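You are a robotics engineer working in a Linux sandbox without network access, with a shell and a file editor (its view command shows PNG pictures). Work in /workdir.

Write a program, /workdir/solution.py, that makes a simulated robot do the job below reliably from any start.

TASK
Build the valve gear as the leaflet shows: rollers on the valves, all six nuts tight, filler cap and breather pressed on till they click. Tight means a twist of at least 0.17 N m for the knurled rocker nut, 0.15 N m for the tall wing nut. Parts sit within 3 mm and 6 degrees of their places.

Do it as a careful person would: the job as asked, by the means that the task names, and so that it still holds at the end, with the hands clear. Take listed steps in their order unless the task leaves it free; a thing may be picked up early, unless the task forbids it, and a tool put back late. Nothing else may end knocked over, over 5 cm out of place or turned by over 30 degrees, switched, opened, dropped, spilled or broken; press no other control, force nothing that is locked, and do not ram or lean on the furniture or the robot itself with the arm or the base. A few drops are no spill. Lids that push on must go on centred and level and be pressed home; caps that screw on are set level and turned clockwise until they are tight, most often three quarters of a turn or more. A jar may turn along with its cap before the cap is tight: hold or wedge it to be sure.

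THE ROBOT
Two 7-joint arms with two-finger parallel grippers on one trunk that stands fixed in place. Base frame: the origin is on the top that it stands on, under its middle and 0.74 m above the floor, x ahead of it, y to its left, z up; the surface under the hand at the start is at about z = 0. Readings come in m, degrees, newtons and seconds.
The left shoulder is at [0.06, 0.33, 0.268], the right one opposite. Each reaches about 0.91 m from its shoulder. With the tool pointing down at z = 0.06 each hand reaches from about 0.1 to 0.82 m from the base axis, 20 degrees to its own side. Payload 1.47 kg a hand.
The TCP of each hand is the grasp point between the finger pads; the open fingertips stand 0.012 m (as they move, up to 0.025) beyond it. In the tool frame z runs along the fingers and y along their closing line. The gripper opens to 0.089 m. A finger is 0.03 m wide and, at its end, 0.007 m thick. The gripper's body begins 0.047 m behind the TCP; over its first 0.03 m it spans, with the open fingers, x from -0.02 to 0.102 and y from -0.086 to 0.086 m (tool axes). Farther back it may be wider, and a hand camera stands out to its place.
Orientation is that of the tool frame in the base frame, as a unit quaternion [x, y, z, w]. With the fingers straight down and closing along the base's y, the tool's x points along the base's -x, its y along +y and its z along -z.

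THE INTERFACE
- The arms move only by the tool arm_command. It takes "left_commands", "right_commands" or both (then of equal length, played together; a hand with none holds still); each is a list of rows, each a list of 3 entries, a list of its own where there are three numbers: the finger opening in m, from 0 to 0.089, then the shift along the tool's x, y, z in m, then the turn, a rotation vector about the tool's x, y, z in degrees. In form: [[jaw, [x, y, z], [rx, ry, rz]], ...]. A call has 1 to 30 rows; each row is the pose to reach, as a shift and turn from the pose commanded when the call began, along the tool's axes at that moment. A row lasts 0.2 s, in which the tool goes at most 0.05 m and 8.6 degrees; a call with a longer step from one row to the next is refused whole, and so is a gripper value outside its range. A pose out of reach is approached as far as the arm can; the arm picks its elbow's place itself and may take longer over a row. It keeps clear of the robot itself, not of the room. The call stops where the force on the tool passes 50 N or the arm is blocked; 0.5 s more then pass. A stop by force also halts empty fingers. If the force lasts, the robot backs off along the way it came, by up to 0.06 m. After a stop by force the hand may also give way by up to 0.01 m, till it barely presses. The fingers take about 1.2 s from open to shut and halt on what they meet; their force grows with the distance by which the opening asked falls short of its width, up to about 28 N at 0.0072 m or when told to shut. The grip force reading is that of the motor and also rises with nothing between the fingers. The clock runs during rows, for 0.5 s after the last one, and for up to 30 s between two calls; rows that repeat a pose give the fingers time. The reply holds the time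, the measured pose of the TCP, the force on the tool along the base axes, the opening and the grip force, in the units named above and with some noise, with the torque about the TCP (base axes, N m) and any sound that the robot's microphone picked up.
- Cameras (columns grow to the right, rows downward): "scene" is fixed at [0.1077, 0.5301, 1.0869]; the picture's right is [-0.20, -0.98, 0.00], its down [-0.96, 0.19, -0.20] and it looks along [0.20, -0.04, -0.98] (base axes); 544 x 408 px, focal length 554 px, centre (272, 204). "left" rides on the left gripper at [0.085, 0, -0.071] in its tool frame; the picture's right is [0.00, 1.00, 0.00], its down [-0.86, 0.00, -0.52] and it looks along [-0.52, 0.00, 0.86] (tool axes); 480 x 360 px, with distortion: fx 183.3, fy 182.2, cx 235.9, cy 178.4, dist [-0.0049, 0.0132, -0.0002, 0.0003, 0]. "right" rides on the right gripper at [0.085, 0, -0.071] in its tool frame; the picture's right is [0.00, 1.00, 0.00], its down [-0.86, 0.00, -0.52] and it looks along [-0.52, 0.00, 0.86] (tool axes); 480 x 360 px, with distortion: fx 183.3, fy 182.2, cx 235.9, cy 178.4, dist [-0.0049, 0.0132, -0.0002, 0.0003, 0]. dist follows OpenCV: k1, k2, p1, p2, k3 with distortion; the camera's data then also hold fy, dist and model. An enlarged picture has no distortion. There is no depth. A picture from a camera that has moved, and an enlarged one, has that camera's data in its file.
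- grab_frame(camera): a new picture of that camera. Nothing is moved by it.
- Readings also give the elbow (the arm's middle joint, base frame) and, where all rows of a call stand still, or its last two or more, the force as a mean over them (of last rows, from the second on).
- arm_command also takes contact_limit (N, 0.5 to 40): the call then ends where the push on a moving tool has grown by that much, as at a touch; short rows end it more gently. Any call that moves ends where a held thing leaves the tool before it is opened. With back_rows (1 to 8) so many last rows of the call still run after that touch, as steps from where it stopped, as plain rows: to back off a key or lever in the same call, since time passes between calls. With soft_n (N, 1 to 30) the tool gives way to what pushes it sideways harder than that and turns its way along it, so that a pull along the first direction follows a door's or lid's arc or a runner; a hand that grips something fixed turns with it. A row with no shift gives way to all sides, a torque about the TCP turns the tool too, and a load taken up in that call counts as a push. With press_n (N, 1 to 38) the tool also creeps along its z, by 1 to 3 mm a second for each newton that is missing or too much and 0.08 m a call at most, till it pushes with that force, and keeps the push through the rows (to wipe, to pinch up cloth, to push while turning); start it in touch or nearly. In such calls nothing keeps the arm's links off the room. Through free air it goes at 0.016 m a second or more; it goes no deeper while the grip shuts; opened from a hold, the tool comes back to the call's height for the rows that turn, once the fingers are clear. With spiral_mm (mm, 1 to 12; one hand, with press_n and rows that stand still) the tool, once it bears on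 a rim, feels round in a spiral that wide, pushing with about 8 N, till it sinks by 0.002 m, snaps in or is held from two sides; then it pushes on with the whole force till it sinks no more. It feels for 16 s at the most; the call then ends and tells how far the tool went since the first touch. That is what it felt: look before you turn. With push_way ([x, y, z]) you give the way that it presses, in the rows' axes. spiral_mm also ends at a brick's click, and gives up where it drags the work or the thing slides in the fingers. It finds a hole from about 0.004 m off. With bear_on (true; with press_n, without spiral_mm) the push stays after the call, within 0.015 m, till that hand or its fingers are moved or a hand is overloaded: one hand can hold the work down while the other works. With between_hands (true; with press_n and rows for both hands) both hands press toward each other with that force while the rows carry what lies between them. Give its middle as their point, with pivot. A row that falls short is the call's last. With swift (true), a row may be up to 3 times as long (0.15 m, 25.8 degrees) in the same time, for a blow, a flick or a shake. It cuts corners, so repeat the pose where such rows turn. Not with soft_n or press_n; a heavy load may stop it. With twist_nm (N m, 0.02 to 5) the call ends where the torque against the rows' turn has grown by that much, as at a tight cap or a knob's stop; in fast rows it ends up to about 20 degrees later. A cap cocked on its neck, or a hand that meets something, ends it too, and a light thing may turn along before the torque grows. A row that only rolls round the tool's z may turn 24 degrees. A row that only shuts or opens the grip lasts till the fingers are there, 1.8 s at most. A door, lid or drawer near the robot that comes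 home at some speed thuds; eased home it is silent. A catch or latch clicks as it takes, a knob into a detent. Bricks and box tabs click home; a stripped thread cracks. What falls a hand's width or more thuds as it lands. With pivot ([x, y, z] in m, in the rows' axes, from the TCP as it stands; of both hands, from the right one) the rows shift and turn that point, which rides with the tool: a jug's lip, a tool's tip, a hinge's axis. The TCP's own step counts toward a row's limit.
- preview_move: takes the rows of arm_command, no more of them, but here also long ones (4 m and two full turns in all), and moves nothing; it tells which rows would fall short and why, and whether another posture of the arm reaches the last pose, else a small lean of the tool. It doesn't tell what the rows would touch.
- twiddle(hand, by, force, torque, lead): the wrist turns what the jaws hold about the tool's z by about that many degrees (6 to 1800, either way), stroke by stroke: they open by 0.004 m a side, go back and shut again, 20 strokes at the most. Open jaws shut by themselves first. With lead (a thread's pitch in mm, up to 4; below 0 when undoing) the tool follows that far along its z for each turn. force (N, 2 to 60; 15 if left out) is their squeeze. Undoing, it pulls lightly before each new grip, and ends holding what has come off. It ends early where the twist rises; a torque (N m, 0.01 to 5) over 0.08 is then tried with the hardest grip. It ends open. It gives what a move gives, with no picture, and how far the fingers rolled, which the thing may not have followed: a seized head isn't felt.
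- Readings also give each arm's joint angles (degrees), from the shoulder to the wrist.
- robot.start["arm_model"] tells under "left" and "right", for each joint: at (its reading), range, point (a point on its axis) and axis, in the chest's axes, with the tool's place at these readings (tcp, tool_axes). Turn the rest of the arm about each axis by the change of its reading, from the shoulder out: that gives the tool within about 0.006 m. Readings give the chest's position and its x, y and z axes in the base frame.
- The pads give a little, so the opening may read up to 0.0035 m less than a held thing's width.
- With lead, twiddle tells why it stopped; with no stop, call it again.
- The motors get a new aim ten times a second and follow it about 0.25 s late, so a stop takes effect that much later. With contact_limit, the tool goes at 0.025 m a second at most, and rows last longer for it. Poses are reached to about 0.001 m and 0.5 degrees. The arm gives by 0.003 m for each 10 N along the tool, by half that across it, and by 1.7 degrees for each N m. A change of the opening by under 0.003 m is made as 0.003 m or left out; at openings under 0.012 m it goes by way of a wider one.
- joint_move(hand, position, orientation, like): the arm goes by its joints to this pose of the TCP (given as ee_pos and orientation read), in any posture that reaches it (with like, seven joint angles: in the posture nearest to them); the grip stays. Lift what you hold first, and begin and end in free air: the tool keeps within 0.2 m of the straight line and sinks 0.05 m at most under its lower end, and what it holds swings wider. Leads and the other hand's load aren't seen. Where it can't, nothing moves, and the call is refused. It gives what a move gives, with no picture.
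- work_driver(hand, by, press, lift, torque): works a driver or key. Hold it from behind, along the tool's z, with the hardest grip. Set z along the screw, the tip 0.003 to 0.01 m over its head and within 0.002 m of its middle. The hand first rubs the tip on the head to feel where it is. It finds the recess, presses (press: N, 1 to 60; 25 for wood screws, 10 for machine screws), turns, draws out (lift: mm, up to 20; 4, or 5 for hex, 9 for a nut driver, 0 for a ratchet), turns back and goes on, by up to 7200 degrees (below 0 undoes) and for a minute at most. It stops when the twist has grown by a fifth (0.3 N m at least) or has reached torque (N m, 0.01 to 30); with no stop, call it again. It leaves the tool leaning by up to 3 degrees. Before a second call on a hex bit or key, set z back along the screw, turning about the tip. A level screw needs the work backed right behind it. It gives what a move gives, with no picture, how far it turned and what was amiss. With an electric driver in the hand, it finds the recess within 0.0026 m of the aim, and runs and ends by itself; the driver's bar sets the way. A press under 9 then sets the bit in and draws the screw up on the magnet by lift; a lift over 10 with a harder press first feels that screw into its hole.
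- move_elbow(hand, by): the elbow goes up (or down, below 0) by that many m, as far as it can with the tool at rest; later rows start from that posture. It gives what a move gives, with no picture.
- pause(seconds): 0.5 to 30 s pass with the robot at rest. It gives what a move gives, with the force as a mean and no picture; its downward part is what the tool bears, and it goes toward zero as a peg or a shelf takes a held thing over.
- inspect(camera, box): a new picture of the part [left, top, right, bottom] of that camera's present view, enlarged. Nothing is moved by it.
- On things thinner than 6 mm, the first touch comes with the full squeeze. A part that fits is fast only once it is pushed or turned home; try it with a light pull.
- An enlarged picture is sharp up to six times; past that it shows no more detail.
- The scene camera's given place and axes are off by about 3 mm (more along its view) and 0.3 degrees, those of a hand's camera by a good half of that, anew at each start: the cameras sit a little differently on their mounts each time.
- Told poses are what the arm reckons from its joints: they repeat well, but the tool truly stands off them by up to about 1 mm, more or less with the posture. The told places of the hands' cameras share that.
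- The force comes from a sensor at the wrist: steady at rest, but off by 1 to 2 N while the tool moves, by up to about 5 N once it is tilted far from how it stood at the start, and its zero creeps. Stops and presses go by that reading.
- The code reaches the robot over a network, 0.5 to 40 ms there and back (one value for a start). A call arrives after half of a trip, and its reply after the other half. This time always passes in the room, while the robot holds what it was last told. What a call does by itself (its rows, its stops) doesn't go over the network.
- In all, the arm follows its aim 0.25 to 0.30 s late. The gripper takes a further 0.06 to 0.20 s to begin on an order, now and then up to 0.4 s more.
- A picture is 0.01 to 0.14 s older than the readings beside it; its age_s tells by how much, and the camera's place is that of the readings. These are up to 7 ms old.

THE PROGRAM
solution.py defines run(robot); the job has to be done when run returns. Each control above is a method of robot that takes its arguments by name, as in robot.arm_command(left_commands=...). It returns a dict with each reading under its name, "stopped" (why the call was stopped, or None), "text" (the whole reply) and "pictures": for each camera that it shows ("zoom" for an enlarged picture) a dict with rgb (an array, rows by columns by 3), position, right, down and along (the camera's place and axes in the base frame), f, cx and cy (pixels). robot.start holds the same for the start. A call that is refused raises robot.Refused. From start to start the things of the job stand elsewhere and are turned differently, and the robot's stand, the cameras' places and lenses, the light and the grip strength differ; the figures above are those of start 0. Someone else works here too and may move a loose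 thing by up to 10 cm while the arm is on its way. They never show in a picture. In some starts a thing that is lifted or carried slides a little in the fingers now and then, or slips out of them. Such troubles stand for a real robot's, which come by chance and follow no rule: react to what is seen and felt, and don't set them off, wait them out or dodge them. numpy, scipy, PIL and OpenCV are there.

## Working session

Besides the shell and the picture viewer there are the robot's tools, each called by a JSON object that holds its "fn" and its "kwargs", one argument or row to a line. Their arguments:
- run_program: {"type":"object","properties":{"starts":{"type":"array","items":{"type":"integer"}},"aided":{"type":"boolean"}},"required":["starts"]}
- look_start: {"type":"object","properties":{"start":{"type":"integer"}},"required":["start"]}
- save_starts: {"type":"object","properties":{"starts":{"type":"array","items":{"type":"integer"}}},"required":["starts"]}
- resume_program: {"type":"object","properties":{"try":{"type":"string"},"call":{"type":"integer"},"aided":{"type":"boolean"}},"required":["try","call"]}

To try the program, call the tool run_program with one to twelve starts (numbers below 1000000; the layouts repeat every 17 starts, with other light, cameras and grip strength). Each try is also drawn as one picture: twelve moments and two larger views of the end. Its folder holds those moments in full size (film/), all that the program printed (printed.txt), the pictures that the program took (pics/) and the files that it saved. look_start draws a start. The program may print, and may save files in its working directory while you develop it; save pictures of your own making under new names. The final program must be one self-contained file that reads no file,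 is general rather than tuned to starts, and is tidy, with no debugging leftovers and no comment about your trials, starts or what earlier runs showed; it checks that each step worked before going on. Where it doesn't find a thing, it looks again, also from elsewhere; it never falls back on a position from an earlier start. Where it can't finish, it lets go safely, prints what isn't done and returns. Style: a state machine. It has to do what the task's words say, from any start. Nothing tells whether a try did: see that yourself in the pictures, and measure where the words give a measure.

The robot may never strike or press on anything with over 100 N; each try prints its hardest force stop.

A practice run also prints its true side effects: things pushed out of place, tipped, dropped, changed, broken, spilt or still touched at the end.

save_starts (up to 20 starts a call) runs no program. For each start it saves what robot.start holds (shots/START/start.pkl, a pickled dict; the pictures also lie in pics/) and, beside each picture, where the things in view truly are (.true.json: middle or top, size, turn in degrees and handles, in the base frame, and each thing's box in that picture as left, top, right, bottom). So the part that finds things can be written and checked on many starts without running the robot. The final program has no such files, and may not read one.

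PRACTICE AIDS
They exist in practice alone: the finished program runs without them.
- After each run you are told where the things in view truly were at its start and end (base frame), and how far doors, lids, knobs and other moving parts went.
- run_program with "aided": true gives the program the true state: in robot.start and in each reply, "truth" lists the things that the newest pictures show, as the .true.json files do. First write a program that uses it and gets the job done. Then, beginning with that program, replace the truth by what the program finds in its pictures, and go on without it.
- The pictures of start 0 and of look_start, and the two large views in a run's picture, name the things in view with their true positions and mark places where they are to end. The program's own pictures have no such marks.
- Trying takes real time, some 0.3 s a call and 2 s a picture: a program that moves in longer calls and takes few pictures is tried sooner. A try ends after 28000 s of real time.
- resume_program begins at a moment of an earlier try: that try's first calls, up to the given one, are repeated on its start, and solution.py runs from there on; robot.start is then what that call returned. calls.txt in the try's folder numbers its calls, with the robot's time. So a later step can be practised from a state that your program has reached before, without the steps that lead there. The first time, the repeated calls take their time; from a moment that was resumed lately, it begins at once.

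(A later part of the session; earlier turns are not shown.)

```bash
cd /workdir; sed -n 1,420p dev/src/70_job.py
```

```text
# ---------------------------------------------------------------- the job

class State(Enum):
    GET_READY = auto()
    SEARCH = auto()
    IDENTIFY = auto()
    CHOOSE = auto()
    MEASURE = auto()
    PLAN = auto()
    DRAG = auto()
    PICK = auto()
    LAY_DOWN = auto()
    FIT = auto()
    FASTEN = auto()
    CHECK = auto()
    RECOVER = auto()
    FINISH = auto()


PATIENCE = 20  # how many setbacks one part may take


class Job:
    """The state machine: each state is a method that does its step, checks it and names the next state."""

    def __init__(self, robot):
        self.bench = Bench([Chain(robot.start, side).foot for side in ("left", "right")])
        self.arm, self.idle_arm = Arm(robot, "left", self.bench), Arm(robot, "right", self.bench)
        self.steps = [(kind, seat) for kind in LEAFLET_ORDER for seat in kind.seats]
        self.part = self.stance = self.origin = self.lost_at = None
        self.to_seat, self.eyes = True, []  # whether the part is bound for its seat; where the bench was searched from
        self.in_way_of = []  # where the parts lie that the chosen one is moved away from
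        self.searches = self.setbacks = self.retries = 0  # since a part was last found, fitted, picked

    @property
    def kind(self):
        return self.steps[0][0]

    @property
    def seat(self):
        return self.bench.station @ self.steps[0][1]

    @property
    def goal(self):
        """The chosen part's seat, or None if it is only to be moved."""
        return self.seat if self.to_seat else None

    def run(self, state=State.GET_READY):
        while state:
            say(f"{self.arm.reply['t']:.0f} cpu{_time.process_time():.0f} {state.name} {len(self.steps)} {self.part.kind.name if self.part else ''}")  #DBG
            checkpoint(self, state)  #DBG
            try:
                state = getattr(self, state.name.lower())()
            except Exception as trouble:  # whatever goes wrong, the job has to end with the hand empty and clear
                say('TROUBLE', state.name, trouble if isinstance(trouble, Trouble) else 'CRASH ' + __import__('traceback').format_exc())  #DBG
                print(f"Setback in {state.name}: {trouble}")
                self.setbacks += 1
                state = None if state is State.FINISH else State.RECOVER if self.setbacks < PATIENCE else State.FINISH
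        if self.steps:
            left = Counter(kind.name for kind, _ in self.steps)
            print("Not done:", ", ".join(f"{name} ({count})" for name, count in left.items()))

    # -- finding the station and the parts

    def get_ready(self):
        arm, bench = self.arm, self.bench
        self.idle_arm.travel(shift(0.25, -0.6, 0.36) @ tool_down(150))
        for x, y in ((0.36, 0.3), (0.36, 0.05), (0.36, 0.52), (0.44, 0.2)):
            arm.travel(shift(x, y, 0.42) @ tool_down(180, 20))
            wide = arm.picture()
            station = find_station(wide)
            if station is not None:
                bench.station, bench.leaflet, arm.chain.wall = station, find_leaflet(wide, station), station @ WALL
                say('leaflet', show(bench.leaflet))  #DBG
                break
        else:
            raise Trouble("the head is not in sight")
        bench.parts = [Part(kind, bench.station @ home) for kind in LEAFLET_ORDER for home in kind.homes]
        self.spot(wide, [COVERS, GASKETS])
        views = []
        for yaw in (180, 90, 0, 270):
            views.append(arm.look(corners(HEAD, bench.station), 0.27, 0.0, [v.eye for v in views[-1:]], yaw, at=HEAD))
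        bench.station, arm.mount = calibrate(views, bench.station)
        say('calibrated', show(bench.station), (arm.mount[:3, 3] / MM).round(1))  #DBG
        for part, home in zip(bench.parts, (home for kind in LEAFLET_ORDER for home in kind.homes)):
            part.T = bench.station @ home
        return State.SEARCH

    def search(self):
        """Looks the bench over, each time from other places; after the first time, only till nothing is missing."""
        arm, bench, earlier = self.arm, self.bench, list(self.eyes)
        grid = carry(bench.station, box_of_shifts((340, 340, 0), 20) + 0.012 * Z)
        grid = grid[bench.within(grid) & bench.covers(grid) & (grid[:, 0] > -0.02)]
        grid = grid[HEAD.solids.at(bench.station).distance(grid) > 0]
        close = np.linalg.norm(grid[:, None] - grid, axis=2) < 0.13
        urge = np.ones(len(grid))
        if self.lost_at is not None:
            urge += 20 * np.exp(-0.5 * (np.linalg.norm(grid - self.lost_at, axis=1) / 0.07) ** 2)
        self.searches, self.setbacks = self.searches + 1, self.setbacks + 1
        if self.searches > 1:
            bench.mirages = []
        while (close @ urge).max() > 2.5 and (not earlier or bench.missing()):
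            i = np.argmax((close @ urge) * (1 - 0.5 * np.linalg.norm(grid - arm.T[:3, 3], axis=1)))
            targets = grid[close[i] & (urge > 0)]
            urge[close[i]] = np.maximum(0, urge[close[i]] - 0.35)
            try:
                picture = arm.look(np.vstack([targets, grid[i]]), 0.33, 0.06, earlier[-12:], opening=0.03)
            except Trouble:
                urge[close[i]] = 0
                continue
            self.eyes.append(picture.eye)
            self.spot(picture, self.sought())
            seen = np.ones(len(grid), bool)
            for offset in (0.03 * X, -0.03 * X, 0.03 * Y, -0.03 * Y):
                seen &= picture.inside(picture.project(grid + offset)) & ~picture.hand.hide(grid + offset, picture.eye)
            fixed = bench.solids(*bench.loose())
            urge[seen & ~fixed.hide(grid + 0.015 * Z, picture.eye)] = 0
        self.lost_at = None
        if self.searches > 1 and bench.missing():
            self.search_station()
        return State.IDENTIFY

    def search_station(self):
        """Notes guesses at where a missing part is: on a stand, in its seat or somewhere on the head."""
        bench = self.bench
        picture = self.arm.look(corners(HEAD, bench.station), 0.25, 0.01, self.eyes[-1:], opening=0.03, at=HEAD)
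        self.eyes.append(picture.eye)
        for kind in bench.missing():
            stands = [bench.station @ home for home in kind.homes] + ([self.seat] if kind is self.kind else [])
            guesses = guesses_on_head(picture, kind, bench) if kind.is_small else []
            for guess in guesses + [Part(kind, T, 0.7) for T in stands]:
                bench.note(guess)

    def sought(self, *also):
        """The kinds that an unknown thing may be: those that are missing, and small ones that may have been moved."""
        return [kind for kind in LEAFLET_ORDER if kind in (*also, *self.bench.missing())
                or kind.is_small and not kind.homes and self.bench.loose(kind)]

    def spot(self, picture, kinds):
        """Notes the parts that a picture just taken shows, enlarging each small thing to tell what it is."""
        bench, tried, more = self.bench, [], True
        while more:
            more = False
            for pixel, length, choice in list(sightings(picture, bench, kinds)):
                point = picture.on_level(pixel, 0.01)
                if (not choice or not bench.covers(point[None])[0]
                        or any(span(pixel, at) < 4 and set(choice) <= set(others) for at, others in tried)):
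                    continue
                tried.append((pixel, choice))
                view = self.arm.picture(point[None], length / 2 * MM + 0.02) if choice[0].is_small else picture
                part = recognised([view], choice, point, length, bench, bench.solids(*bench.unsure()))
                more |= bench.note(part) and part.is_sure

    def identify(self):
        """While a part is missing, takes a close look at the things that may be it."""
        bench = self.bench
        say('known:', *(f'{p.kind.name[-5:]} {(p.centre / MM).round().astype(int).tolist()} {p.clarity:.2f};' for p in bench.loose() if not p.kind.homes))  #DBG
        doubtful = [part for part in bench.loose() if not part.is_sure or not part.measured and not part.stands
                    and (bench.surplus(part.kind) > 0 or self.searches > 2)]
        if bench.missing() and doubtful:
            self.examine(min(doubtful, key=lambda part: abs(part.clarity - 1) - 0.3 * (part.kind in bench.missing())))
            return State.IDENTIFY
        bench.parts = [part for part in bench.parts if part.is_sure]
        if bench.missing() and self.searches < 2:
            return State.SEARCH
        if not bench.loose(self.kind):
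            raise Trouble(f"no {self.kind.name} is in sight")
        self.searches = 0
        return State.CHOOSE

    def choose(self):
        if not self.steps or self.setbacks >= PATIENCE:
            return State.FINISH
        parts = self.bench.loose(self.kind)
        if not parts:
            return State.SEARCH
        self.part = min(parts, key=lambda part: (span(part.centre, self.seat[:3, 3]) > 0.06,
                                                 part.setbacks - part.measured - part.clarity))
        self.to_seat, self.in_way_of = True, []
        return State.MEASURE

    def measure(self):
        """Finds the exact pose of the chosen part, and of the parts beside it."""
        kind = self.part.kind
        for part in [self.part] + self.bench.neighbours(self.part, 0.03):
            if not part.measured and (part is self.part or not part.stands):
                self.examine(part)
            if self.part not in self.bench.loose(kind):
                return State.CHOOSE
        return State.PLAN

    def examine(self, part):
        """Fits a part to close pictures from several sides. It may turn out to be another kind, or not to be there."""
        arm, bench, kind = self.arm, self.bench, part.kind
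        others, pictures = bench.solids(part, *bench.unsure()), []

        def look(guess):
            pictures.append(arm.look(corners(guess.shape, guess.T), 0.17 + 1.2 * guess.shape.reach,
                                     0.015 if guess.is_sure else 0.03, [p.eye for p in pictures], at=part, opening=0.04))

        look(part)
        look(part)
        fit = standing_fit(pictures, part, others) if part.stands else full_fit(pictures, kind, part.centre, bench, others)
        say('  examined', kind.name, [p.name for p in pictures], fit, 'from', show(part.T))  #DBG
        found = Part(kind, tidied(kind, fit.T), fit.clarity(kind))
        if found.clarity < 1.2 and kind.is_small:
            other = recognised(pictures, [k for k in self.sought(kind) if k.is_small], part.centre, 50, bench, others)
            found = max(found, other, key=lambda guess: guess.clarity)
        if found.is_sure and tilt_of(found.T) > 2:
            with suppress(Trouble):
                look(found)
            fit = polished(pictures, found.shape, [found.T], bench, others)
            found.T = tidied(found.kind, fit.T)
            say('  third view', pictures[-1].name, fit)  #DBG
        bench.forget(part)
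        if found.is_sure and found.kind.is_small and not bench.can_lie(found): say('  impossible', found.kind.name, show(found.T), found.clarity)  #DBG
        if bench.is_known(found) or not found.is_sure or found.kind.is_small and not bench.can_lie(found):
            self.lost_at = part.centre if part.is_sure else self.lost_at
            return
        bench.mirages.pop()
        bench.parts.append(part)
        part.kind, part.clarity, part.measured = found.kind, found.clarity, True
        part.T = shift(z=max(0.0, -carry(found.T, found.shape.cloud)[:, 2].min())) @ found.T

    # -- taking a part

    def plan(self):
        """Chooses a grasp: straight to the seat if one serves, else by way of a free spot. Where there is no good
        one, a neighbour is moved first or the part is dragged into the open."""
        arm, bench, part = self.arm, self.bench, self.part
        if self.to_seat and sits(part.kind, part.T, self.seat) and (part.is_fast or not part.kind.fastening):
            return self.next_step()
        if is_on_stud(part, self.goal):
            part.T = shift(*self.seat[:2, 3], part.T[2, 3]) @ turn(Z, yaw_of(part.T))
        around = [other for other in bench.neighbours(part, 0.1) if not other.stands and part.setbacks < 3]
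        beside = [other for other in bench.neighbours(part, 0.03) if other in around]
        for other in beside:
            if lies_on(other, part):
                return self.move_first(other)
        grasp = at_part(arm, part, self.goal)
        if not grasp or grasp.doubt + part.setbacks > 4.5:
            freed = beside and at_part(arm, part, None, *beside)
            if freed and freed.doubt < (grasp.doubt - 2 if grasp else 4.5):
                return self.move_first(beside[0])
            self.stance = part.kind.is_small and not part.stands and not is_on_stud(part, self.goal) and at_drag(arm, part)
            if self.stance:
                say('  plan drag', show(self.stance.T), self.stance.pull.round(3), 'grasp', grasp and round(grasp.doubt, 1), round(self.stance.cost, 1))  #DBG
                return State.DRAG
        if grasp:
            self.stance, self.to_seat = grasp, grasp.to_seat
            say('  plan', 'seat' if self.to_seat else 'move', show(self.stance.T), 'G', show(self.stance.G), 'w', self.stance.width, 'open', self.stance.opening, round(self.stance.doubt, 1), round(self.stance.cost, 1))  #DBG
            return State.PICK
        if around:
            return self.move_first(around[0])
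        part.setbacks, part.measured = part.setbacks + 1, False
        raise Trouble(f"no grasp reaches the {part.kind.name}")

    def move_first(self, other):
        """Turns to a part that is in the way of the chosen one."""
        self.part.setbacks, self.part.measured = self.part.setbacks + 1, False
        self.in_way_of.append(self.part.centre)
        self.part, self.to_seat = other, False
        return State.MEASURE

    def drag(self):
        """Sets the shut fingertips lightly on the part and draws it along the bench; it is then looked for anew."""
        arm, part, stance = self.arm, self.part, self.stance
        self.bench.failed_tools.append(stance.T)
        above, *then = drag_path(stance)
        arm.travel(above, then, 0.0, stance.bend)
        part.measured = False
        if arm.feel(shift(z=0.008) @ stance.T, 5, 0.004):
            raise Trouble(f"the fingers do not reach the {part.kind.name}")
        arm.feel(shift(z=-0.004) @ stance.T, 3)
        say('  touched', ((arm.T - stance.T)[:3, 3] / MM).round(1), arm.force)  #DBG
        arm.go(shift(z=-0.0015) @ arm.aim)
        say('  pressing', arm.force)  #DBG
        end = pose(stance.pull) @ arm.aim
        for _ in range(8):
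            left = arm.off(end)
            if not arm.feel(end, 14, 0.004) or arm.off(end) > left - MM or span(arm.force) > 8:
                break
        say('  dragged', ((arm.T - stance.T)[:3, 3] / MM).round(1), arm.force, arm.reply['stopped'])  #DBG
        part.T = pose((arm.T - stance.T)[:3, 3] * (1, 1, 0)) @ part.T
        arm.feel(shift(z=0.05) @ arm.aim, 12, 0.005)
        self.lose(part)
        return State.SEARCH

    def pick(self):
        arm, bench, part, grasp = self.arm, self.bench, self.part, self.stance
        bench.failed_tools.append(grasp.T)
        stays, (above, *then) = is_on_stud(part, self.goal), pick_path(part, self.goal, grasp.T)
        arm.travel(above, then, grasp.opening, grasp.bend)
        picture, others = arm.picture(corners(part.shape, part.T), 0.015), bench.solids(part)
        start = slide([picture], part.shape, part.T, box_of_shifts((2, 2, 0), 1), 0.8, others)
        fit = Fit.of([picture], part.shape, start, stiffness((1.5, 1.5, 0.3, 0.1, 0.1, 1.5)), others, prior=part.T)
        say('  pre-grasp', picture.name, fit, ((fit.T[:3, 3] - part.T[:3, 3]) / MM).round(1))  #DBG
        part.measured = False
        if fit.edges < part.kind.plain - 0.1:
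            bench.failed_tools.pop()
            raise Trouble(f"the {part.kind.name} is no longer where it was")
        tool, part.T = fit.T @ inverse(part.T) @ grasp.T, fit.T
        arm.go(shift(z=0.012) @ lifted(tool, 0.015))
        if not arm.feel(lifted(tool, 0.015), 5, 0.004):
            arm.feel(tool, 5, 0.003)
        if arm.off(tool) > 0.003:
            raise Trouble(f"the fingers were stopped {arm.off(tool):.3f} m short of the {part.kind.name}")
        arm.jaw(0.0)
        say('  gripped', arm.width, arm.force, ((arm.T[:3, 3] - tool[:3, 3]) / MM).round(1))  #DBG
        if not grasp.width - 0.005 < arm.width < grasp.width + (0.003 if self.to_seat else 0.007):
            part.setbacks += arm.width < 0.002
            raise Trouble(f"the fingers did not close on the {part.kind.name}")
        hold = inverse(arm.T) @ tool @ inverse(grasp.G)
        hold[1, 3] = inverse(grasp.G)[1, 3]
        arm.load, arm.hold, arm.held_width = part, hold, grasp.width
        self.origin, self.retries = part.T, 0
        if stays:
            return State.FASTEN
        if arm.feel(shift(z=0.03) @ arm.aim, 12, 0.004):
            raise Trouble(f"the {part.kind.name} did not come up")
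        bench.failed_tools.pop()
        arm.go(shift(z=0.025) @ arm.aim)
        self.measure_hold()
        return State.FIT if self.to_seat else State.LAY_DOWN

    def measure_hold(self, margin=0.015):
        """Finds how the part sits in the fingers, which it may have slid in; gives the picture."""
        arm, part = self.arm, self.arm.load
        shape, others = part.shape, self.bench.solids(part)
        if arm.width < arm.held_width - 0.0055:
            raise Trouble(f"the {part.kind.name} has slipped")
        picture = arm.picture(corners(shape, part.T), margin)
        fit = Fit.of([picture], shape, part.T, stiffness((0.6, 0.2, 0.3, 0.2, 0.2, 0.5), arm.T), others)
        poses = [about_centre(shape, part.T, arm.T[:3, 1] * a) for a in (0, -6, 6, -14, 14, -25, 25, -40, 40)]
        poses = best_shifts([picture], shape, poses, box_of_shifts((12, 0, 12), 1.5, arm.T), 1.2, others, 2)
        pads = arm.T @ shift(z=fingertip(arm.width) - 0.003)
        slid = best_of([Fit.of([picture], shape, T, stiffness((4, 0.4, 4, 1, 8, 2), arm.T), others) for T in poses]
                       + [Fit.of([picture], shape, pads @ turn(X, a) @ inverse(pads) @ part.T,
                                 stiffness((3, 1, 3, 3, 6, 3), arm.T), others,
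                                 tolerances=(4, 4, 3, 3, 2, 2, 1.5, 1, 0.7, 0.5)) for a in part.kind.rolls])
        say('  true', true_of(picture, part))  #DBG
        say('  hold', picture.name, *(f'{f} {((inverse(arm.T) @ f.T - arm.hold)[:3, 3] / MM).round(1)} {spin_of(inverse(arm.T) @ f.T @ inverse(arm.hold)).round(1)}' for f in (fit, slid)))  #DBG
        if slid.merit > fit.merit + (0 if fit.edges < min(part.kind.plain, slid.edges - 0.18) else 70):
            self.to_seat &= part.stands or span(spin_of(slid.T @ inverse(fit.T))) < 12
            fit = slid
        if fit.edges < part.kind.plain - 0.2:
            raise Trouble(f"the {part.kind.name} does not show in the fingers")
        arm.hold, part.T = inverse(arm.T) @ fit.T, fit.T
        return picture

    def let_go(self, opening, rise=0.05):
        """Opens the fingers and draws them up gently, giving way to what they then bear on."""
        arm, top = self.arm, self.arm.aim[2, 3] + rise
        arm.load = None
        arm.jaw(opening)
        for limit in (8, 12, 18, 25):
            arm.go(pose(arm.T[:3, 3] + np.clip(arm.force, -3, 3) * (1, 1, 0) * 0.1 * MM, arm.aim[:3, :3]))
            if not arm.feel(raised(arm.aim, top), limit, 0.005):
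                return
            say('  caught', show(arm.T), arm.force)  #DBG
        raise Trouble("the fingers are caught")

    def lay_down(self):
        """Lays the part on a free spot, to take it better from there."""
        arm, part = self.arm, self.arm.load
        found = at_rest(arm, self.seat if part.kind is self.kind else None, self.in_way_of)
        if not found:
            raise Trouble(f"there is no place to lay the {part.kind.name}")
        self.bench.failed_tools.append(found.T)
        arm.travel(shift(z=0.04) @ found.T, [found.T])
        arm.feel(shift(z=-0.002) @ found.T, 3, 0.003)
        say('  laid', show(part.T), arm.force)  #DBG
        self.bench.failed_tools.pop()
        part.T, part.moves = self.bench.levelled(part.shape, part.T), part.moves + 1
        self.setbacks += 1
        self.let_go(found.opening)
        return State.CHOOSE

    # -- fitting a part

    def fit(self):
        """Lines the part up over its seat by sight and lowers it until it bears."""
        arm, bench, part, kind = self.arm, self.bench, self.part, self.kind
        if self.retries:
            self.measure_hold()
        self.stance = at_seat(arm, kind, self.seat, inverse(arm.hold), arm.held_width, Relief(bench.solids(part)), 3 * MM)
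        if not self.stance:
            return State.LAY_DOWN
        path = seat_path(kind, self.stance.T)
        arm.travel(path[0], path[1:])
        seat, arm.sounds = self.seat, ""
        for _ in range(1 if kind.fall else 2):
            seat = self.line_up(seat)
            arm.feel(shift(z=kind.fall or -0.002) @ seat @ inverse(arm.hold), 6)
            say(f'  lowered to {(part.T[2, 3] - seat[2, 3]) / MM:.1f}', arm.force, arm.reply['left_torque'], (arm.reply['stopped'] or '')[:40])  #DBG
            if self.is_threaded(seat) if kind.fall else self.goes_in(seat):
                return State.FASTEN
            arm.go(shift(z=max(0.004, seat[2, 3] + kind.entry + 0.006 - part.T[2, 3])) @ arm.aim, step=0.01)
        raise Trouble(f"the {kind.name} does not go home")

    def goes_in(self, seat):
        """Whether the part is in its hole or on its stud; where it bears on the rim, feels round for the way in."""
        kind, wiggle = self.kind, np.linspace(0.5, 2.5, 25) * np.sin(np.linspace(0, 6 * np.pi, 25))
        wanted = seat[2, 3] + (kind.entry - 0.002 if kind.fastening else 0.002)
        if kind is RODS and not self.taps_in(seat):
            return False
        for options in [{"spiral_mm": 3}] + ([] if kind.is_round else [{"turns": wiggle}]):
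            if self.part.T[2, 3] > wanted:
                self.arm.push(6, **options)
                say(f'  {list(options)[0]} to {(self.part.T[2, 3] - seat[2, 3]) / MM:.1f}', self.arm.reply['stopped'], self.arm.force)  #DBG
        return seat[2, 3] - 0.005 < self.part.T[2, 3] < wanted

    def taps_in(self, seat):
        """Whether a rod gets past the rim of its hole. It is lifted from try to try: dragging would turn it in the pads."""
        arm, below_rim = self.arm, seat[2, 3] + self.kind.entry - 0.008
        home = shift(z=-0.002) @ seat @ inverse(arm.hold)
        for heading in (0, 180, 90, 270):
            if self.part.T[2, 3] > below_rim:
```

```bash
cd /workdir; sed -n 420,640p dev/src/70_job.py
```

```text
            if self.part.T[2, 3] > below_rim:
                tool = pose(spin(Z * (yaw_of(home) + heading)) @ X * 2 * MM) @ home
                arm.go(shift(z=0.006) @ arm.aim)
                arm.go(raised(tool, arm.aim[2, 3]))
                arm.feel(tool, 4)
                say(f'  tap {heading} to {(self.part.T[2, 3] - seat[2, 3]) / MM:.1f}', arm.force)  #DBG
        return self.part.T[2, 3] < below_rim

    def is_threaded(self, seat):
        """Whether both holes of the gasket are on their studs. It gives way in the pads, so only a look tells."""
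        self.measure_hold()
        say('  holes', ((carry(self.part.T, np.outer(END_STUDS, Y) * MM)[:, 2] - seat[2, 3]) / MM).round(1), self.arm.width)  #DBG
        return carry(self.part.T, np.outer(END_STUDS, Y) * MM)[:, 2].max() < seat[2, 3] + self.kind.entry - 0.0035

    def line_up(self, seat):
        """Brings the part just above its seat, measuring both in one picture; gives the seat as seen from there."""
        arm, bench, part, kind = self.arm, self.bench, self.part, self.kind
        over = shift(z=kind.entry + 0.005)
        for _ in range(4):
            seat = nearest_likeness(kind, seat, part.T)
            tool = over @ seat @ inverse(arm.hold)
            arm.go(pose((*tool[:2, 3], max(tool[2, 3], arm.T[2, 3])), tool[:3, :3]), step=0.02)
            if arm.off(tool) > 0.003 and arm.feel(tool, 4, 0.004):
                arm.go(shift(z=0.01) @ arm.aim)
            picture = self.measure_hold(0.04)
            if not self.to_seat:
                raise Trouble(f"the {kind.name} has turned in the fingers")
            head = Fit.of([picture], HEAD, bench.station, stiffness((1.5, 1.5, 0.5, 0.15, 0.15, 0.2)), bench.solids(HEAD))
            seat = nearest_likeness(kind, head.T @ self.steps[0][1], part.T)
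            error = np.abs(corners(part.shape, over @ seat) - corners(part.shape, part.T))[:, :2].max()
            say('  head', head, ((head.T - bench.station)[:3, 3] / MM).round(1), f'error {error / MM:.1f}')  #DBG
            if error < 0.003:
                arm.go(over @ seat @ inverse(arm.hold))
                return seat
        raise Trouble(f"the {kind.name} cannot be lined up")

    def fasten(self):
        """Makes the part fast or just lets it go; one that has to fall the last bit is then measured anew."""
        getattr(self, self.kind.fastening or ("slip_out" if self.kind.fall else "leave"))()
        if self.kind.fall:
            self.part.T, self.setbacks = shift(z=-self.kind.fall / 2) @ self.part.T, self.setbacks + 1
            return State.CHOOSE
        return State.CHECK

    def leave(self):
        self.let_go(self.stance.opening)

    def slip_out(self):
        """Lets the gasket fall. The inner finger has no room beside the rockers, so it leans out before it rises."""
        arm, opening = self.arm, self.stance.opening
        arm.load = None
        arm.jaw(opening)
        tips = carry(arm.aim, (0, 0, fingertip(opening) - 0.005))
        along = self.seat[:3, 1] * np.sign(carry(inverse(self.seat), tips)[0])
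        arm.feel(pose(tips) @ turn(along, 10) @ pose(-tips) @ arm.aim, 10)
        say('  leant', show(arm.T), arm.force, arm.width, arm.reply['stopped'])  #DBG
        arm.feel(arm.aim @ shift(z=-0.03), 10, 0.003)
        say('  slipped out', show(arm.T), arm.force, arm.width, arm.reply['stopped'])  #DBG
        self.let_go(opening, 0.03)

    def twiddle(self):
        """Runs a knurled nut down its stud till it is tight, setting the hand to the nut's height now and then."""
        arm, part, bottom = self.arm, self.part, self.seat[2, 3]
        arm.load, height, grip = None, min(part.T[2, 3] - bottom, NUT_THREAD), self.kind.grips[0]
        above_nut = (grip.middle[2] - grip.depth) * MM + fingertip(grip.width * MM)
        for _ in range(12):
            reply = arm.call("twiddle", hand=arm.side, by=540, lead=NUT_PITCH / MM, torque=self.kind.torque + 0.05)
            say('  twiddle', show(arm.T), f'{((arm.T @ arm.hold)[2, 3] - self.seat[2, 3]) / MM:.1f}', reply.get('fingers rolled'), reply['stopped'], arm.sounds, arm.width)  #DBG
            height = max(0.0, height - NUT_PITCH * reply["fingers rolled"] / 360)
            part.T = pose((*part.T[:2, 3], bottom + height), part.T[:3, :3])
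            part.is_fast = "torque asked for" in (reply["stopped"] or "")
            if reply["stopped"]:
                break
            arm.go(shift(z=part.T[2, 3] + above_nut - arm.T[2, 3]) @ arm.aim, arm.width)
        self.let_go(max(self.stance.opening, arm.width))
        if not part.is_fast:
            raise Trouble(f"the {part.kind.name} does not get tight")

    def strokes(self):
        """Screws a wing nut down by half turns, taking the fingers off and back in between, till it is tight."""
        arm, part, axis = self.arm, self.part, self.arm.aim
        arm.load = None
        for _ in range(30):
            gone = wrap(spin_of(inverse(axis) @ arm.aim)[2] - 90) + 90
            if gone > 150:
                axis, gone = shift(z=-WING_PITCH / 2) @ axis, gone - 180
                arm.jaw(0.02)
                arm.rows([(0.02, (0, 0, -0.02), (0, 0, 0))] * 2)
                if arm.T[2, 3] < axis[2, 3] + 0.015:
                    break
                arm.rows([(0.02, (0, 0, 0), (0, 0, -19.9 * k)) for k in range(1, 10)])
                arm.go(axis @ turn(Z, gone))
                arm.jaw(0.0)
            if arm.width < 0.003:
                break
            turns = np.linspace(0, min(180 - gone, 179.5), 10)[1:]
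            reply = arm.rows([(0.0, (0, 0, WING_PITCH * a / 360), (0, 0, a)) for a in turns], twist_nm=0.1)
            say('  stroke', show(arm.T), f'{((arm.T @ arm.hold)[2, 3] - self.seat[2, 3]) / MM:.1f}', arm.force, arm.torque, (reply['stopped'] or '')[:60])  #DBG
            part.is_fast = bool(reply["stopped"]) and self.nip_up()
            part.T = arm.T @ arm.hold
            if part.is_fast:
                break
        self.let_go(0.02)
        if not part.is_fast:
            raise Trouble(f"the {part.kind.name} does not get tight")

    def nip_up(self):
        """Turns on in small steps; tells whether the twist at rest has passed that of a tight nut."""
        arm = self.arm
        for _ in range(10):
            arm.rows([(0.0, (0, 0, 0), (0, 0, min(k, 3))) for k in range(1, 7)])
            twist = arm.torque[2] + np.cross(arm.T[:3, 3] - self.seat[:3, 3], arm.force)[2]  #DBG
            say('   nip', show(arm.T), arm.force, arm.torque, f'{twist:.3f}', arm.reply['stopped'], arm.sounds)  #DBG
            if arm.torque[2] > self.kind.torque + 0.06:
                return True
        return False

    def press(self):
        """Presses the part on till it clicks: in the fingers and, if that does not do, with their shut tips."""
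        arm, part = self.arm, self.part
        part.is_fast = self.clicks(15, 20, 25)
        part.T = pose((*part.T[:2, 3], self.seat[2, 3]), part.T[:3, :3])
        self.let_go(self.stance.opening, 0.04)
        if part.is_fast:
            return
        tips = pose(carry(part.T, (0, 0, part.shape.cloud[:, 2].max() + fingertip(0.0))), arm.aim[:3, :3])
        arm.jaw(0.0)
        arm.go(shift(z=0.016) @ tips)
        arm.feel(shift(z=-0.004) @ tips, 4)
        part.is_fast = arm.T[2, 3] < tips[2, 3] + 0.007 and self.clicks(25, 31, 37)
        arm.go(shift(z=0.04) @ arm.aim, step=0.015)
        if not part.is_fast:
            raise Trouble(f"the {part.kind.name} does not click")

    def clicks(self, *forces):
        """Presses down ever harder, till the click is heard; tells whether it was."""
        for force in forces:
            if "snap" not in self.arm.sounds:
                self.arm.push(force)
                say('  press', force, f'{(self.part.T[2, 3] - self.seat[2, 3]) / MM:.1f} {self.arm.T[2, 3] / MM:.1f}', self.arm.force, self.arm.sounds)  #DBG
        return "snap" in self.arm.sounds

    def check(self):
        """Looks whether the part, now let go, sits in its place; if that is not plain, also from other sides."""
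        arm, part, kind = self.arm, self.part, self.kind
        seat, others = nearest_likeness(kind, self.seat, part.T), self.bench.solids(part)
        part.T, pictures = seat, [arm.picture(corners(part.shape, seat), 0.02)]
        while True:
            slack = (1.5, 1.5, 1, 1, 1, 4) if len(pictures) == 1 else (3, 3, 3, 3, 3, 6)
            fit = Fit.of(pictures, part.shape, seat, stiffness(slack), others)
            say('  check', [p.name for p in pictures], fit, ((fit.T - seat)[:3, 3] / MM).round(1), true_of(pictures[-1], part))  #DBG
            if fit.edges > kind.plain + (0.1, 0.0, -0.05)[len(pictures) - 1] and sits(kind, fit.T, seat):
                return self.next_step()
            if len(pictures) == 3:
                raise Trouble(f"the {kind.name} does not sit in its place")
            eyes = [picture.eye for picture in pictures]
            pictures.append(arm.look(corners(part.shape, seat), 0.17 + part.shape.reach, 0.015, eyes, at=part))

    def next_step(self):
        self.part.fitted, self.part, self.setbacks = True, None, 0
        self.steps.pop(0)
        return State.CHOOSE

    # -- when a step has failed

    def recover(self):
        """Goes on with the part if it is still in the fingers; else takes the hand away and looks for the part."""
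        arm, bench, part = self.arm, self.bench, self.arm.load
        if bench.station is None:
            return State.GET_READY
        if part:
            arm.jaw(0.0)
            say('  holding', arm.width, arm.sounds, show(arm.T))  #DBG
        if part and arm.width > 0.002:
            self.retries += 1
            if arm.T[2, 3] < 0.2 and arm.feel(shift(z=0.04) @ arm.aim, 12, 0.004):
                self.let_go(min(arm.width + 0.008, WIDEST))
                return State.CHOOSE
            is_sound = arm.width > arm.held_width - 0.0055
            return State.FIT if is_sound and self.to_seat and self.retries % 3 == 1 else State.LAY_DOWN
        arm.load = None
        if part:
            seats = [nearest_likeness(part.kind, self.seat, part.T)] if part.kind is self.kind else []
            self.lose(part, self.origin, *seats)
        elif self.part in bench.parts:
            self.part.setbacks += 0.5
            if self.part.setbacks > 2.5 and not self.part.stands and not self.part.is_fast:
                bench.forget(self.part)
        if arm.T[2, 3] < 0.2:
            if not part and arm.opening < 0.001 < arm.width:
                arm.jaw(min(arm.width + 0.008, WIDEST))
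            clear = arm.aim @ shift(z=-0.04)
            if arm.feel(clear, 10, 0.005):
                arm.feel(clear, 25, 0.005)
        return State.IDENTIFY if part else State.CHOOSE

    def lose(self, part, *catches):
        """Notes where a part that has left the fingers is to be looked for: first where it may have dropped straight in."""
        self.bench.parts.remove(part)
        self.bench.mirages, self.lost_at, self.part = [], part.centre * (1, 1, 0), None
        for T in catches:
            if span(T[:2, 3], part.T[:2, 3]) < 0.04:
                self.bench.note(Part(part.kind, T, 1.0))

    def finish(self):
        """Puts down whatever is still in the fingers and takes the hand clear of the work."""
        arm = self.arm
        if arm.load:
            with suppress(Trouble):
                self.lay_down()
        if arm.load:
            with suppress(Trouble):
                arm.feel(shift(z=-arm.aim[2, 3]) @ arm.aim, 4, 0.005)
            self.let_go(min(arm.width + 0.012, WIDEST))
        arm.go(raised(arm.aim, 0.25))
        return None


def run(robot):
    Job(robot).run()
```

```bash
cd /workdir; g() { sed -n "$2,$3p" runs/037_start$1/log.txt | grep -v "^known\|  swing\|CHOOSE\|IDENTIFY [0-9]\|  head <\|RECOVER" | cut -c1-260; }; g 134 440 600
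```

```text
1756 cpu154 FASTEN 4 wing nut
  stroke (289.7,396.0,155.3) yaw -149.6 tilt 0.7v 6.2 [-4.5 -0.8  1.2] [ 0.02 -0.09  0.  ] 
  stroke (290.3,396.2,154.8) yaw -149.6 tilt 0.4v 5.7 [-3.9 -0.1  0.8] [-0.03  0.03  0.  ] 
  stroke (289.4,396.3,154.4) yaw -149.0 tilt 0.3v 5.3 [-2.9 -4.1  1.2] [-0.07  0.09  0.  ] 
  stroke (289.3,396.2,153.8) yaw -148.7 tilt 0.2v 4.7 [-2.8 -4.   1.6] [-0.1   0.09 -0.01] 
  stroke (289.6,396.1,153.4) yaw -148.3 tilt 0.2v 4.3 [-3.2 -4.3  2.1] [ 0.04 -0.11 -0.01] 
  stroke (289.8,396.1,152.7) yaw -147.7 tilt 0.3v 3.6 [-3.7 -0.8  1.5] [-0.02  0.07  0.  ] 
  stroke (290.0,396.4,152.4) yaw -147.4 tilt 0.4v 3.3 [-1.3 -0.4 -0.3] [-0.07  0.04 -0.02] 
  stroke (289.9,396.4,152.0) yaw -146.9 tilt 0.5v 2.9 [-1.  -0.9 -0.4] [ 0.06 -0.05 -0.02] 
  stroke (289.6,395.9,151.4) yaw -146.6 tilt 0.3v 2.3 [-4.5 -1.4  1.6] [ 0.08 -0.13  0.  ] 
  stroke (289.9,396.4,151.0) yaw -146.0 tilt 0.2v 1.9 [-4.1 -1.   1.3] [ 0.04 -0.06  0.  ] 
  stroke (289.8,396.1,150.3) yaw -145.6 tilt 0.4v 1.2 [-4.6 -1.4  1.2] [ 0.07 -0.07  0.  ] 
  stroke (289.4,396.1,149.8) yaw -145.0 tilt 0.3v 0.7 [-3.6 -4.7  1.3] [ 0.01 -0.13  0.04] 
  stroke (290.5,396.7,149.8) yaw 18.6 tilt 0.4v 0.7 [-1.2 -0.1  0.4] [-0.06 -0.02 -0.19] stopped in row 3 (left hand): the torque grew by the amount 
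   nip (290.4,396.7,149.8) yaw 16.3 tilt 0.6v [ 2.   0.1 -0.5] [-0.12  0.22  0.1 ] 0.100 None 
   nip (290.4,396.7,149.9) yaw 13.4 tilt 0.6v [ 3.2  0.7 -0.8] [-0.11  0.2   0.16] 0.160 None 
   nip (290.4,396.6,149.9) yaw 10.3 tilt 0.8v [ 0.1  0.2 -0.6] [ 0.03 -0.21  0.2 ] 0.200 None 
   nip (290.4,396.6,149.9) yaw 7.5 tilt 0.6v [ 0.6  0.1 -0.9] [-0.01 -0.14  0.22] 0.220 None 
1890 cpu154 CHECK 4 wing nut
  check [763] <(290.2,396.3,58.9) yaw 8.0 tilt 0.1 m120 e0.72 t0.73> [ 0.1 -0.3  0.5] [-0.  36.4  4.1] yaw -89 tilt 0/0.0
1890 cpu154 MEASURE 3 wing nut
  examined wing nut [765, 767] <(254.2,325.5,22.2) yaw -0.1 tilt 0.1 m275 e0.70 t0.87> from (253.9,326.7,22.0) yaw -0.1 tilt 0.0
  examined filler cap [769, 773] <(256.3,282.3,21.0) yaw -0.5 tilt 0.2 m445 e0.80 t0.99> from (256.5,282.0,20.9) yaw 4.2 tilt 1.2
1904 cpu157 PLAN 3 wing nut
  plan seat (254.1,325.6,113.0) yaw -0.1 tilt 0.1v G (0.0,0.0,90.8) yaw -0.0 tilt 0.0v w 0.0077 open 0.02 0.0 2.0
1904 cpu161 PICK 3 wing nut
  pre-grasp 781 <(254.6,325.7,22.2) yaw -0.9 tilt 0.1 m124 e0.69 t0.80> [ 0.3  0.1 -0. ]
  gripped 0.008 [-0.4  0.3 -0.4] [-0.2 -0.3 -0.4]
  true [ 35.1 107.2 -15.2] yaw -80 tilt 0/0.1
  hold 788 <(254.8,325.9,77.6) yaw -1.4 tilt 0.2 m120 e0.65 t0.75> [-0.1 -0.1  0.1] [ 0.1 -0.2  0.4] <(251.9,326.0,71.6) yaw -1.8 tilt 0.7 m124 e0.67 t0.74> [-3.  -0.2  6.1] [0.4 0.5 0.9]
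1930 cpu162 FIT 3 wing nut
  true [ -0.5 -35.8 -17.7] yaw -36 tilt 0/0.1
  hold 796 <(290.1,588.3,80.1) yaw 29.8 tilt 0.2 m61 e0.37 t0.74> [-0.7  0.2  0.1] [ 0.2 -0.1  0.1] <(285.6,585.4,78.6) yaw 30.4 tilt 4.6 m93 e0.51 t0.80> [-6.   0.5  1.6] [-0.  -4.6 -0.4]
  lowered to 21.7 [-0.2  0.   0.1] [-0.05, -0.02, -0.01] stopped in row 4 (left hand): the force 
  spiral_mm to 4.4 stopped in row 5 (left hand): it sank and bears again, or is held from two sides; the commanded pose is now the measured one [-0.2 -0.3  0. ]
1955 cpu164 FASTEN 3 wing nut
  stroke (287.3,589.4,153.3) yaw -149.7 tilt 1.3v 4.4 [-2.7  4.8  1. ] [0.4  0.08 0.  ] 
TROUBLE FASTEN the wing nut does not get tight
1970 cpu164 MEASURE 3 wing nut
  examined wing nut [815, 817] <(288.0,585.5,64.0) yaw -0.3 tilt 0.2 m-21 e0.22 t0.46> from (285.5,590.4,62.8) yaw -150.0 tilt 1.2
   recognised [815, 817] 50 wing nut <(310.3,600.5,6.0) yaw -103.3 tilt 87.3 m381 e0.55 t0.96> g nut:381 ather:105
  third view 819 <(310.5,600.6,6.2) yaw -103.2 tilt 87.4 m514 e0.47 t0.92>
1989 cpu170 PLAN 3 wing nut
  plan drag (258.5,617.8,45.2) yaw 98.8 tilt 0.0v [-0.14   0.081 -0.   ] grasp 4.9 0.1
1989 cpu173 DRAG 3 wing nut
  touched [ 0.   0.  -3.6] [-0.5 -0.2 -0.5]
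  pressing [-1.1 -0.9  2.1]
  dragged [-140.2   81.3   -5.6] [-0.3 -0.4 -0.8] None
2013 cpu173 SEARCH 3 
   recognised [831] 22 breather <(248.5,606.4,2.9) yaw -6.9 tilt 36.2 m33 e0.24 t0.70> ather:33
2042 cpu177 SEARCH 3 
   recognised [851] 44 wing nut <(300.2,598.9,16.3) yaw -106.4 tilt 86.5v m234 e0.60 t0.92> g nut:234 ather:19
2048 cpu181 MEASURE 3 wing nut
  examined wing nut [853, 855] <(301.1,599.2,13.1) yaw -105.8 tilt 87.3v m365 e0.60 t0.97> from (300.2,598.9,16.3) yaw -106.4 tilt 86.5v
  third view 857 <(301.5,599.2,13.4) yaw -105.7 tilt 87.7v m478 e0.56 t0.96>
  impossible wing nut (301.5,599.2,13.4) yaw -105.7 tilt 87.7v 1.2560575225475943
2064 cpu185 SEARCH 3 wing nut
   recognised [861] 27 breather <(241.2,623.6,1.2) yaw -10.5 tilt 10.8 m32 e0.21 t0.69> ather:32
2102 cpu190 SEARCH 3 wing nut
   recognised [885] 38 breather <(241.5,607.3,10.0) yaw -1.7 tilt 35.3 m25 e0.24 t0.64> ather:25
   recognised [892] 48 breather <(258.8,641.1,15.7) yaw -3.1 tilt 85.6 m29 e0.32 t0.54> g nut:12 ather:29
  on head 912 wing nut <(320.4,371.2,4.7) yaw 172.3 tilt 5.1 m110 e0.28 t0.83> <(308.7,596.3,11.6) yaw -107.5 tilt 82.9 m102 e0.39 t0.90> <(307.9,515.5,113.6) yaw 13.2 tilt 5.4 m59 e0.30 t0.64> <(272.4,614.5,39.7) yaw -7.5 tilt 2.2 m49 e0.35 t0.89> <(332.4,606
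  examined wing nut [916, 918] <(315.4,377.5,13.2) yaw 177.9 tilt 0.4 m-38 e0.27 t0.31> from (320.4,371.2,4.7) yaw 172.3 tilt 5.1
   recognised [916, 918] 50 wing nut <(267.6,346.6,64.0) yaw 82.7 tilt 75.0v m204 e0.07 t1.00> g nut:204
  examined wing nut [923, 925] <(302.4,599.3,14.0) yaw -105.4 tilt 88.9v m448 e0.56 t0.96> from (308.7,596.3,11.6) yaw -107.5 tilt 82.9
   recognised [923, 925] 50 wing nut <(302.4,599.4,14.4) yaw -105.5 tilt 88.7v m449 e0.56 t0.96> g nut:449 ather:82
  third view 928 <(302.2,599.4,12.7) yaw -105.1 tilt 89.2v m653 e0.55 t0.96>
  impossible wing nut (302.2,599.4,12.7) yaw -105.1 tilt 89.2v 1.1727159141378363
  examined wing nut [930, 932] <(303.6,513.4,101.4) yaw 102.3 tilt 0.3 m23 e0.21 t0.64> from (307.9,515.5,113.6) yaw 13.2 tilt 5.4
   recognised [930, 932] 50 wing nut <(320.3,523.9,22.4) yaw -89.9 tilt 6.8 m125 e0.47 t0.88> g nut:125 ather:7
  third view 934 <(319.6,524.0,22.5) yaw -89.9 tilt 7.4 m129 e0.37 t0.85>
  impossible wing nut (319.6,524.0,22.5) yaw -89.9 tilt 7.4 1.34311817950537
  examined wing nut [936, 939] <(253.9,220.0,10.6) yaw -0.3 tilt 0.1 m101 e0.14 t1.00> from (253.7,216.7,22.0) yaw -0.1 tilt 0.0
   recognised [936, 939] 50 wing nut <(305.1,212.5,29.2) yaw -89.6 tilt 83.0v m232 e0.10 t1.00> g nut:232 ather:98
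  examined wing nut [941, 943] <(257.2,322.8,10.8) yaw 89.8 tilt 0.1 m83 e0.16 t0.90> from (253.9,326.7,22.0) yaw -0.1 tilt 0.0
   recognised [941, 943] 50 wing nut <(305.4,307.0,24.5) yaw -90.1 tilt 85.7v m244 e0.11 t0.99> g nut:244 ather:89
  examined wing nut [945, 947] <(292.1,590.9,46.0) yaw 165.6 tilt 0.1 m-58 e0.25 t0.26> from (290.4,588.6,58.4) yaw -0.1 tilt 0.0
   recognised [945, 947] 50 wing nut <(302.2,599.4,13.3) yaw -105.5 tilt 88.2v m247 e0.53 t0.96> g nut:247 ather:86
  third view 950 <(302.1,599.5,13.8) yaw -105.5 tilt 87.8v m470 e0.57 t0.92>
  impossible wing nut (302.1,599.5,13.8) yaw -105.5 tilt 87.8v 1.099497851072586
TROUBLE IDENTIFY no wing nut is in sight
2242 cpu243 SEARCH 3 wing nut
   recognised [954] 29 breather <(238.2,618.0,-1.2) yaw -0.2 tilt 4.8 m36 e0.21 t0.74> ather:36
view failed no clear way leads there
view failed no clear way leads there
  on head 974 wing nut <(274.1,507.0,115.0) yaw 90.5 tilt 1.3 m79 e0.35 t0.88> <(318.3,625.8,36.6) yaw 179.1 tilt 8.0 m73 e0.51 t0.82>
  examined wing nut [976, 986] <(274.5,505.0,104.9) yaw 90.5 tilt 0.2 m106 e0.30 t0.84> from (274.1,507.0,115.0) yaw 90.5 tilt 1.3
   recognised [976, 986] 50 wing nut <(271.5,481.9,2.6) yaw -89.2 tilt 21.4 m169 e0.51 t0.98> g nut:169 ather:70
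  third view 989 <(271.3,484.0,2.6) yaw -89.5 tilt 20.9 m154 e0.38 t0.84>
  impossible wing nut (271.3,484.0,2.6) yaw -89.5 tilt 20.9 1.458237699892086
  examined wing nut [991, 993] <(317.8,620.3,48.0) yaw 178.6 tilt 0.1 m-69 e0.19 t0.34> from (318.3,625.8,36.6) yaw 179.1 tilt 8.0
   recognised [991, 993] 50 wing nut <(262.8,605.8,28.3) yaw 82.6 tilt 85.8v m145 e0.22 t0.87> g nut:145 ather:21
  examined wing nut [995, 998] <(257.1,222.7,11.4) yaw 90.0 tilt 0.2 m73 e0.11 t0.94> from (253.7,216.7,22.0) yaw -0.1 tilt 0.0
   recognised [995, 998] 50 wing nut <(305.4,211.8,25.4) yaw -89.8 tilt 84.7v m238 e0.10 t1.00> g nut:238 ather:95
  examined wing nut [1000, 1002] <(256.2,325.5,11.7) yaw -0.1 tilt 0.2 m103 e0.17 t0.95> from (253.9,326.7,22.0) yaw -0.1 tilt 0.0
   recognised [1000, 1002] 50 wing nut <(305.3,329.3,28.3) yaw -90.2 tilt 84.9v m227 e0.10 t1.00> g nut:227 ather:93 r cap:61
  examined wing nut [1004, 1006] <(294.6,593.2,46.8) yaw 150.2 tilt 0.3 m-29 e0.20 t0.46> from (290.4,588.6,58.4) yaw -0.1 tilt 0.0
   recognised [1004, 1006] 50 wing nut <(273.6,532.6,59.6) yaw 174.9 tilt 80.8v m95 e0.17 t0.96> g nut:95
TROUBLE IDENTIFY no wing nut is in sight
2361 cpu288 SEARCH 3 wing nut
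```

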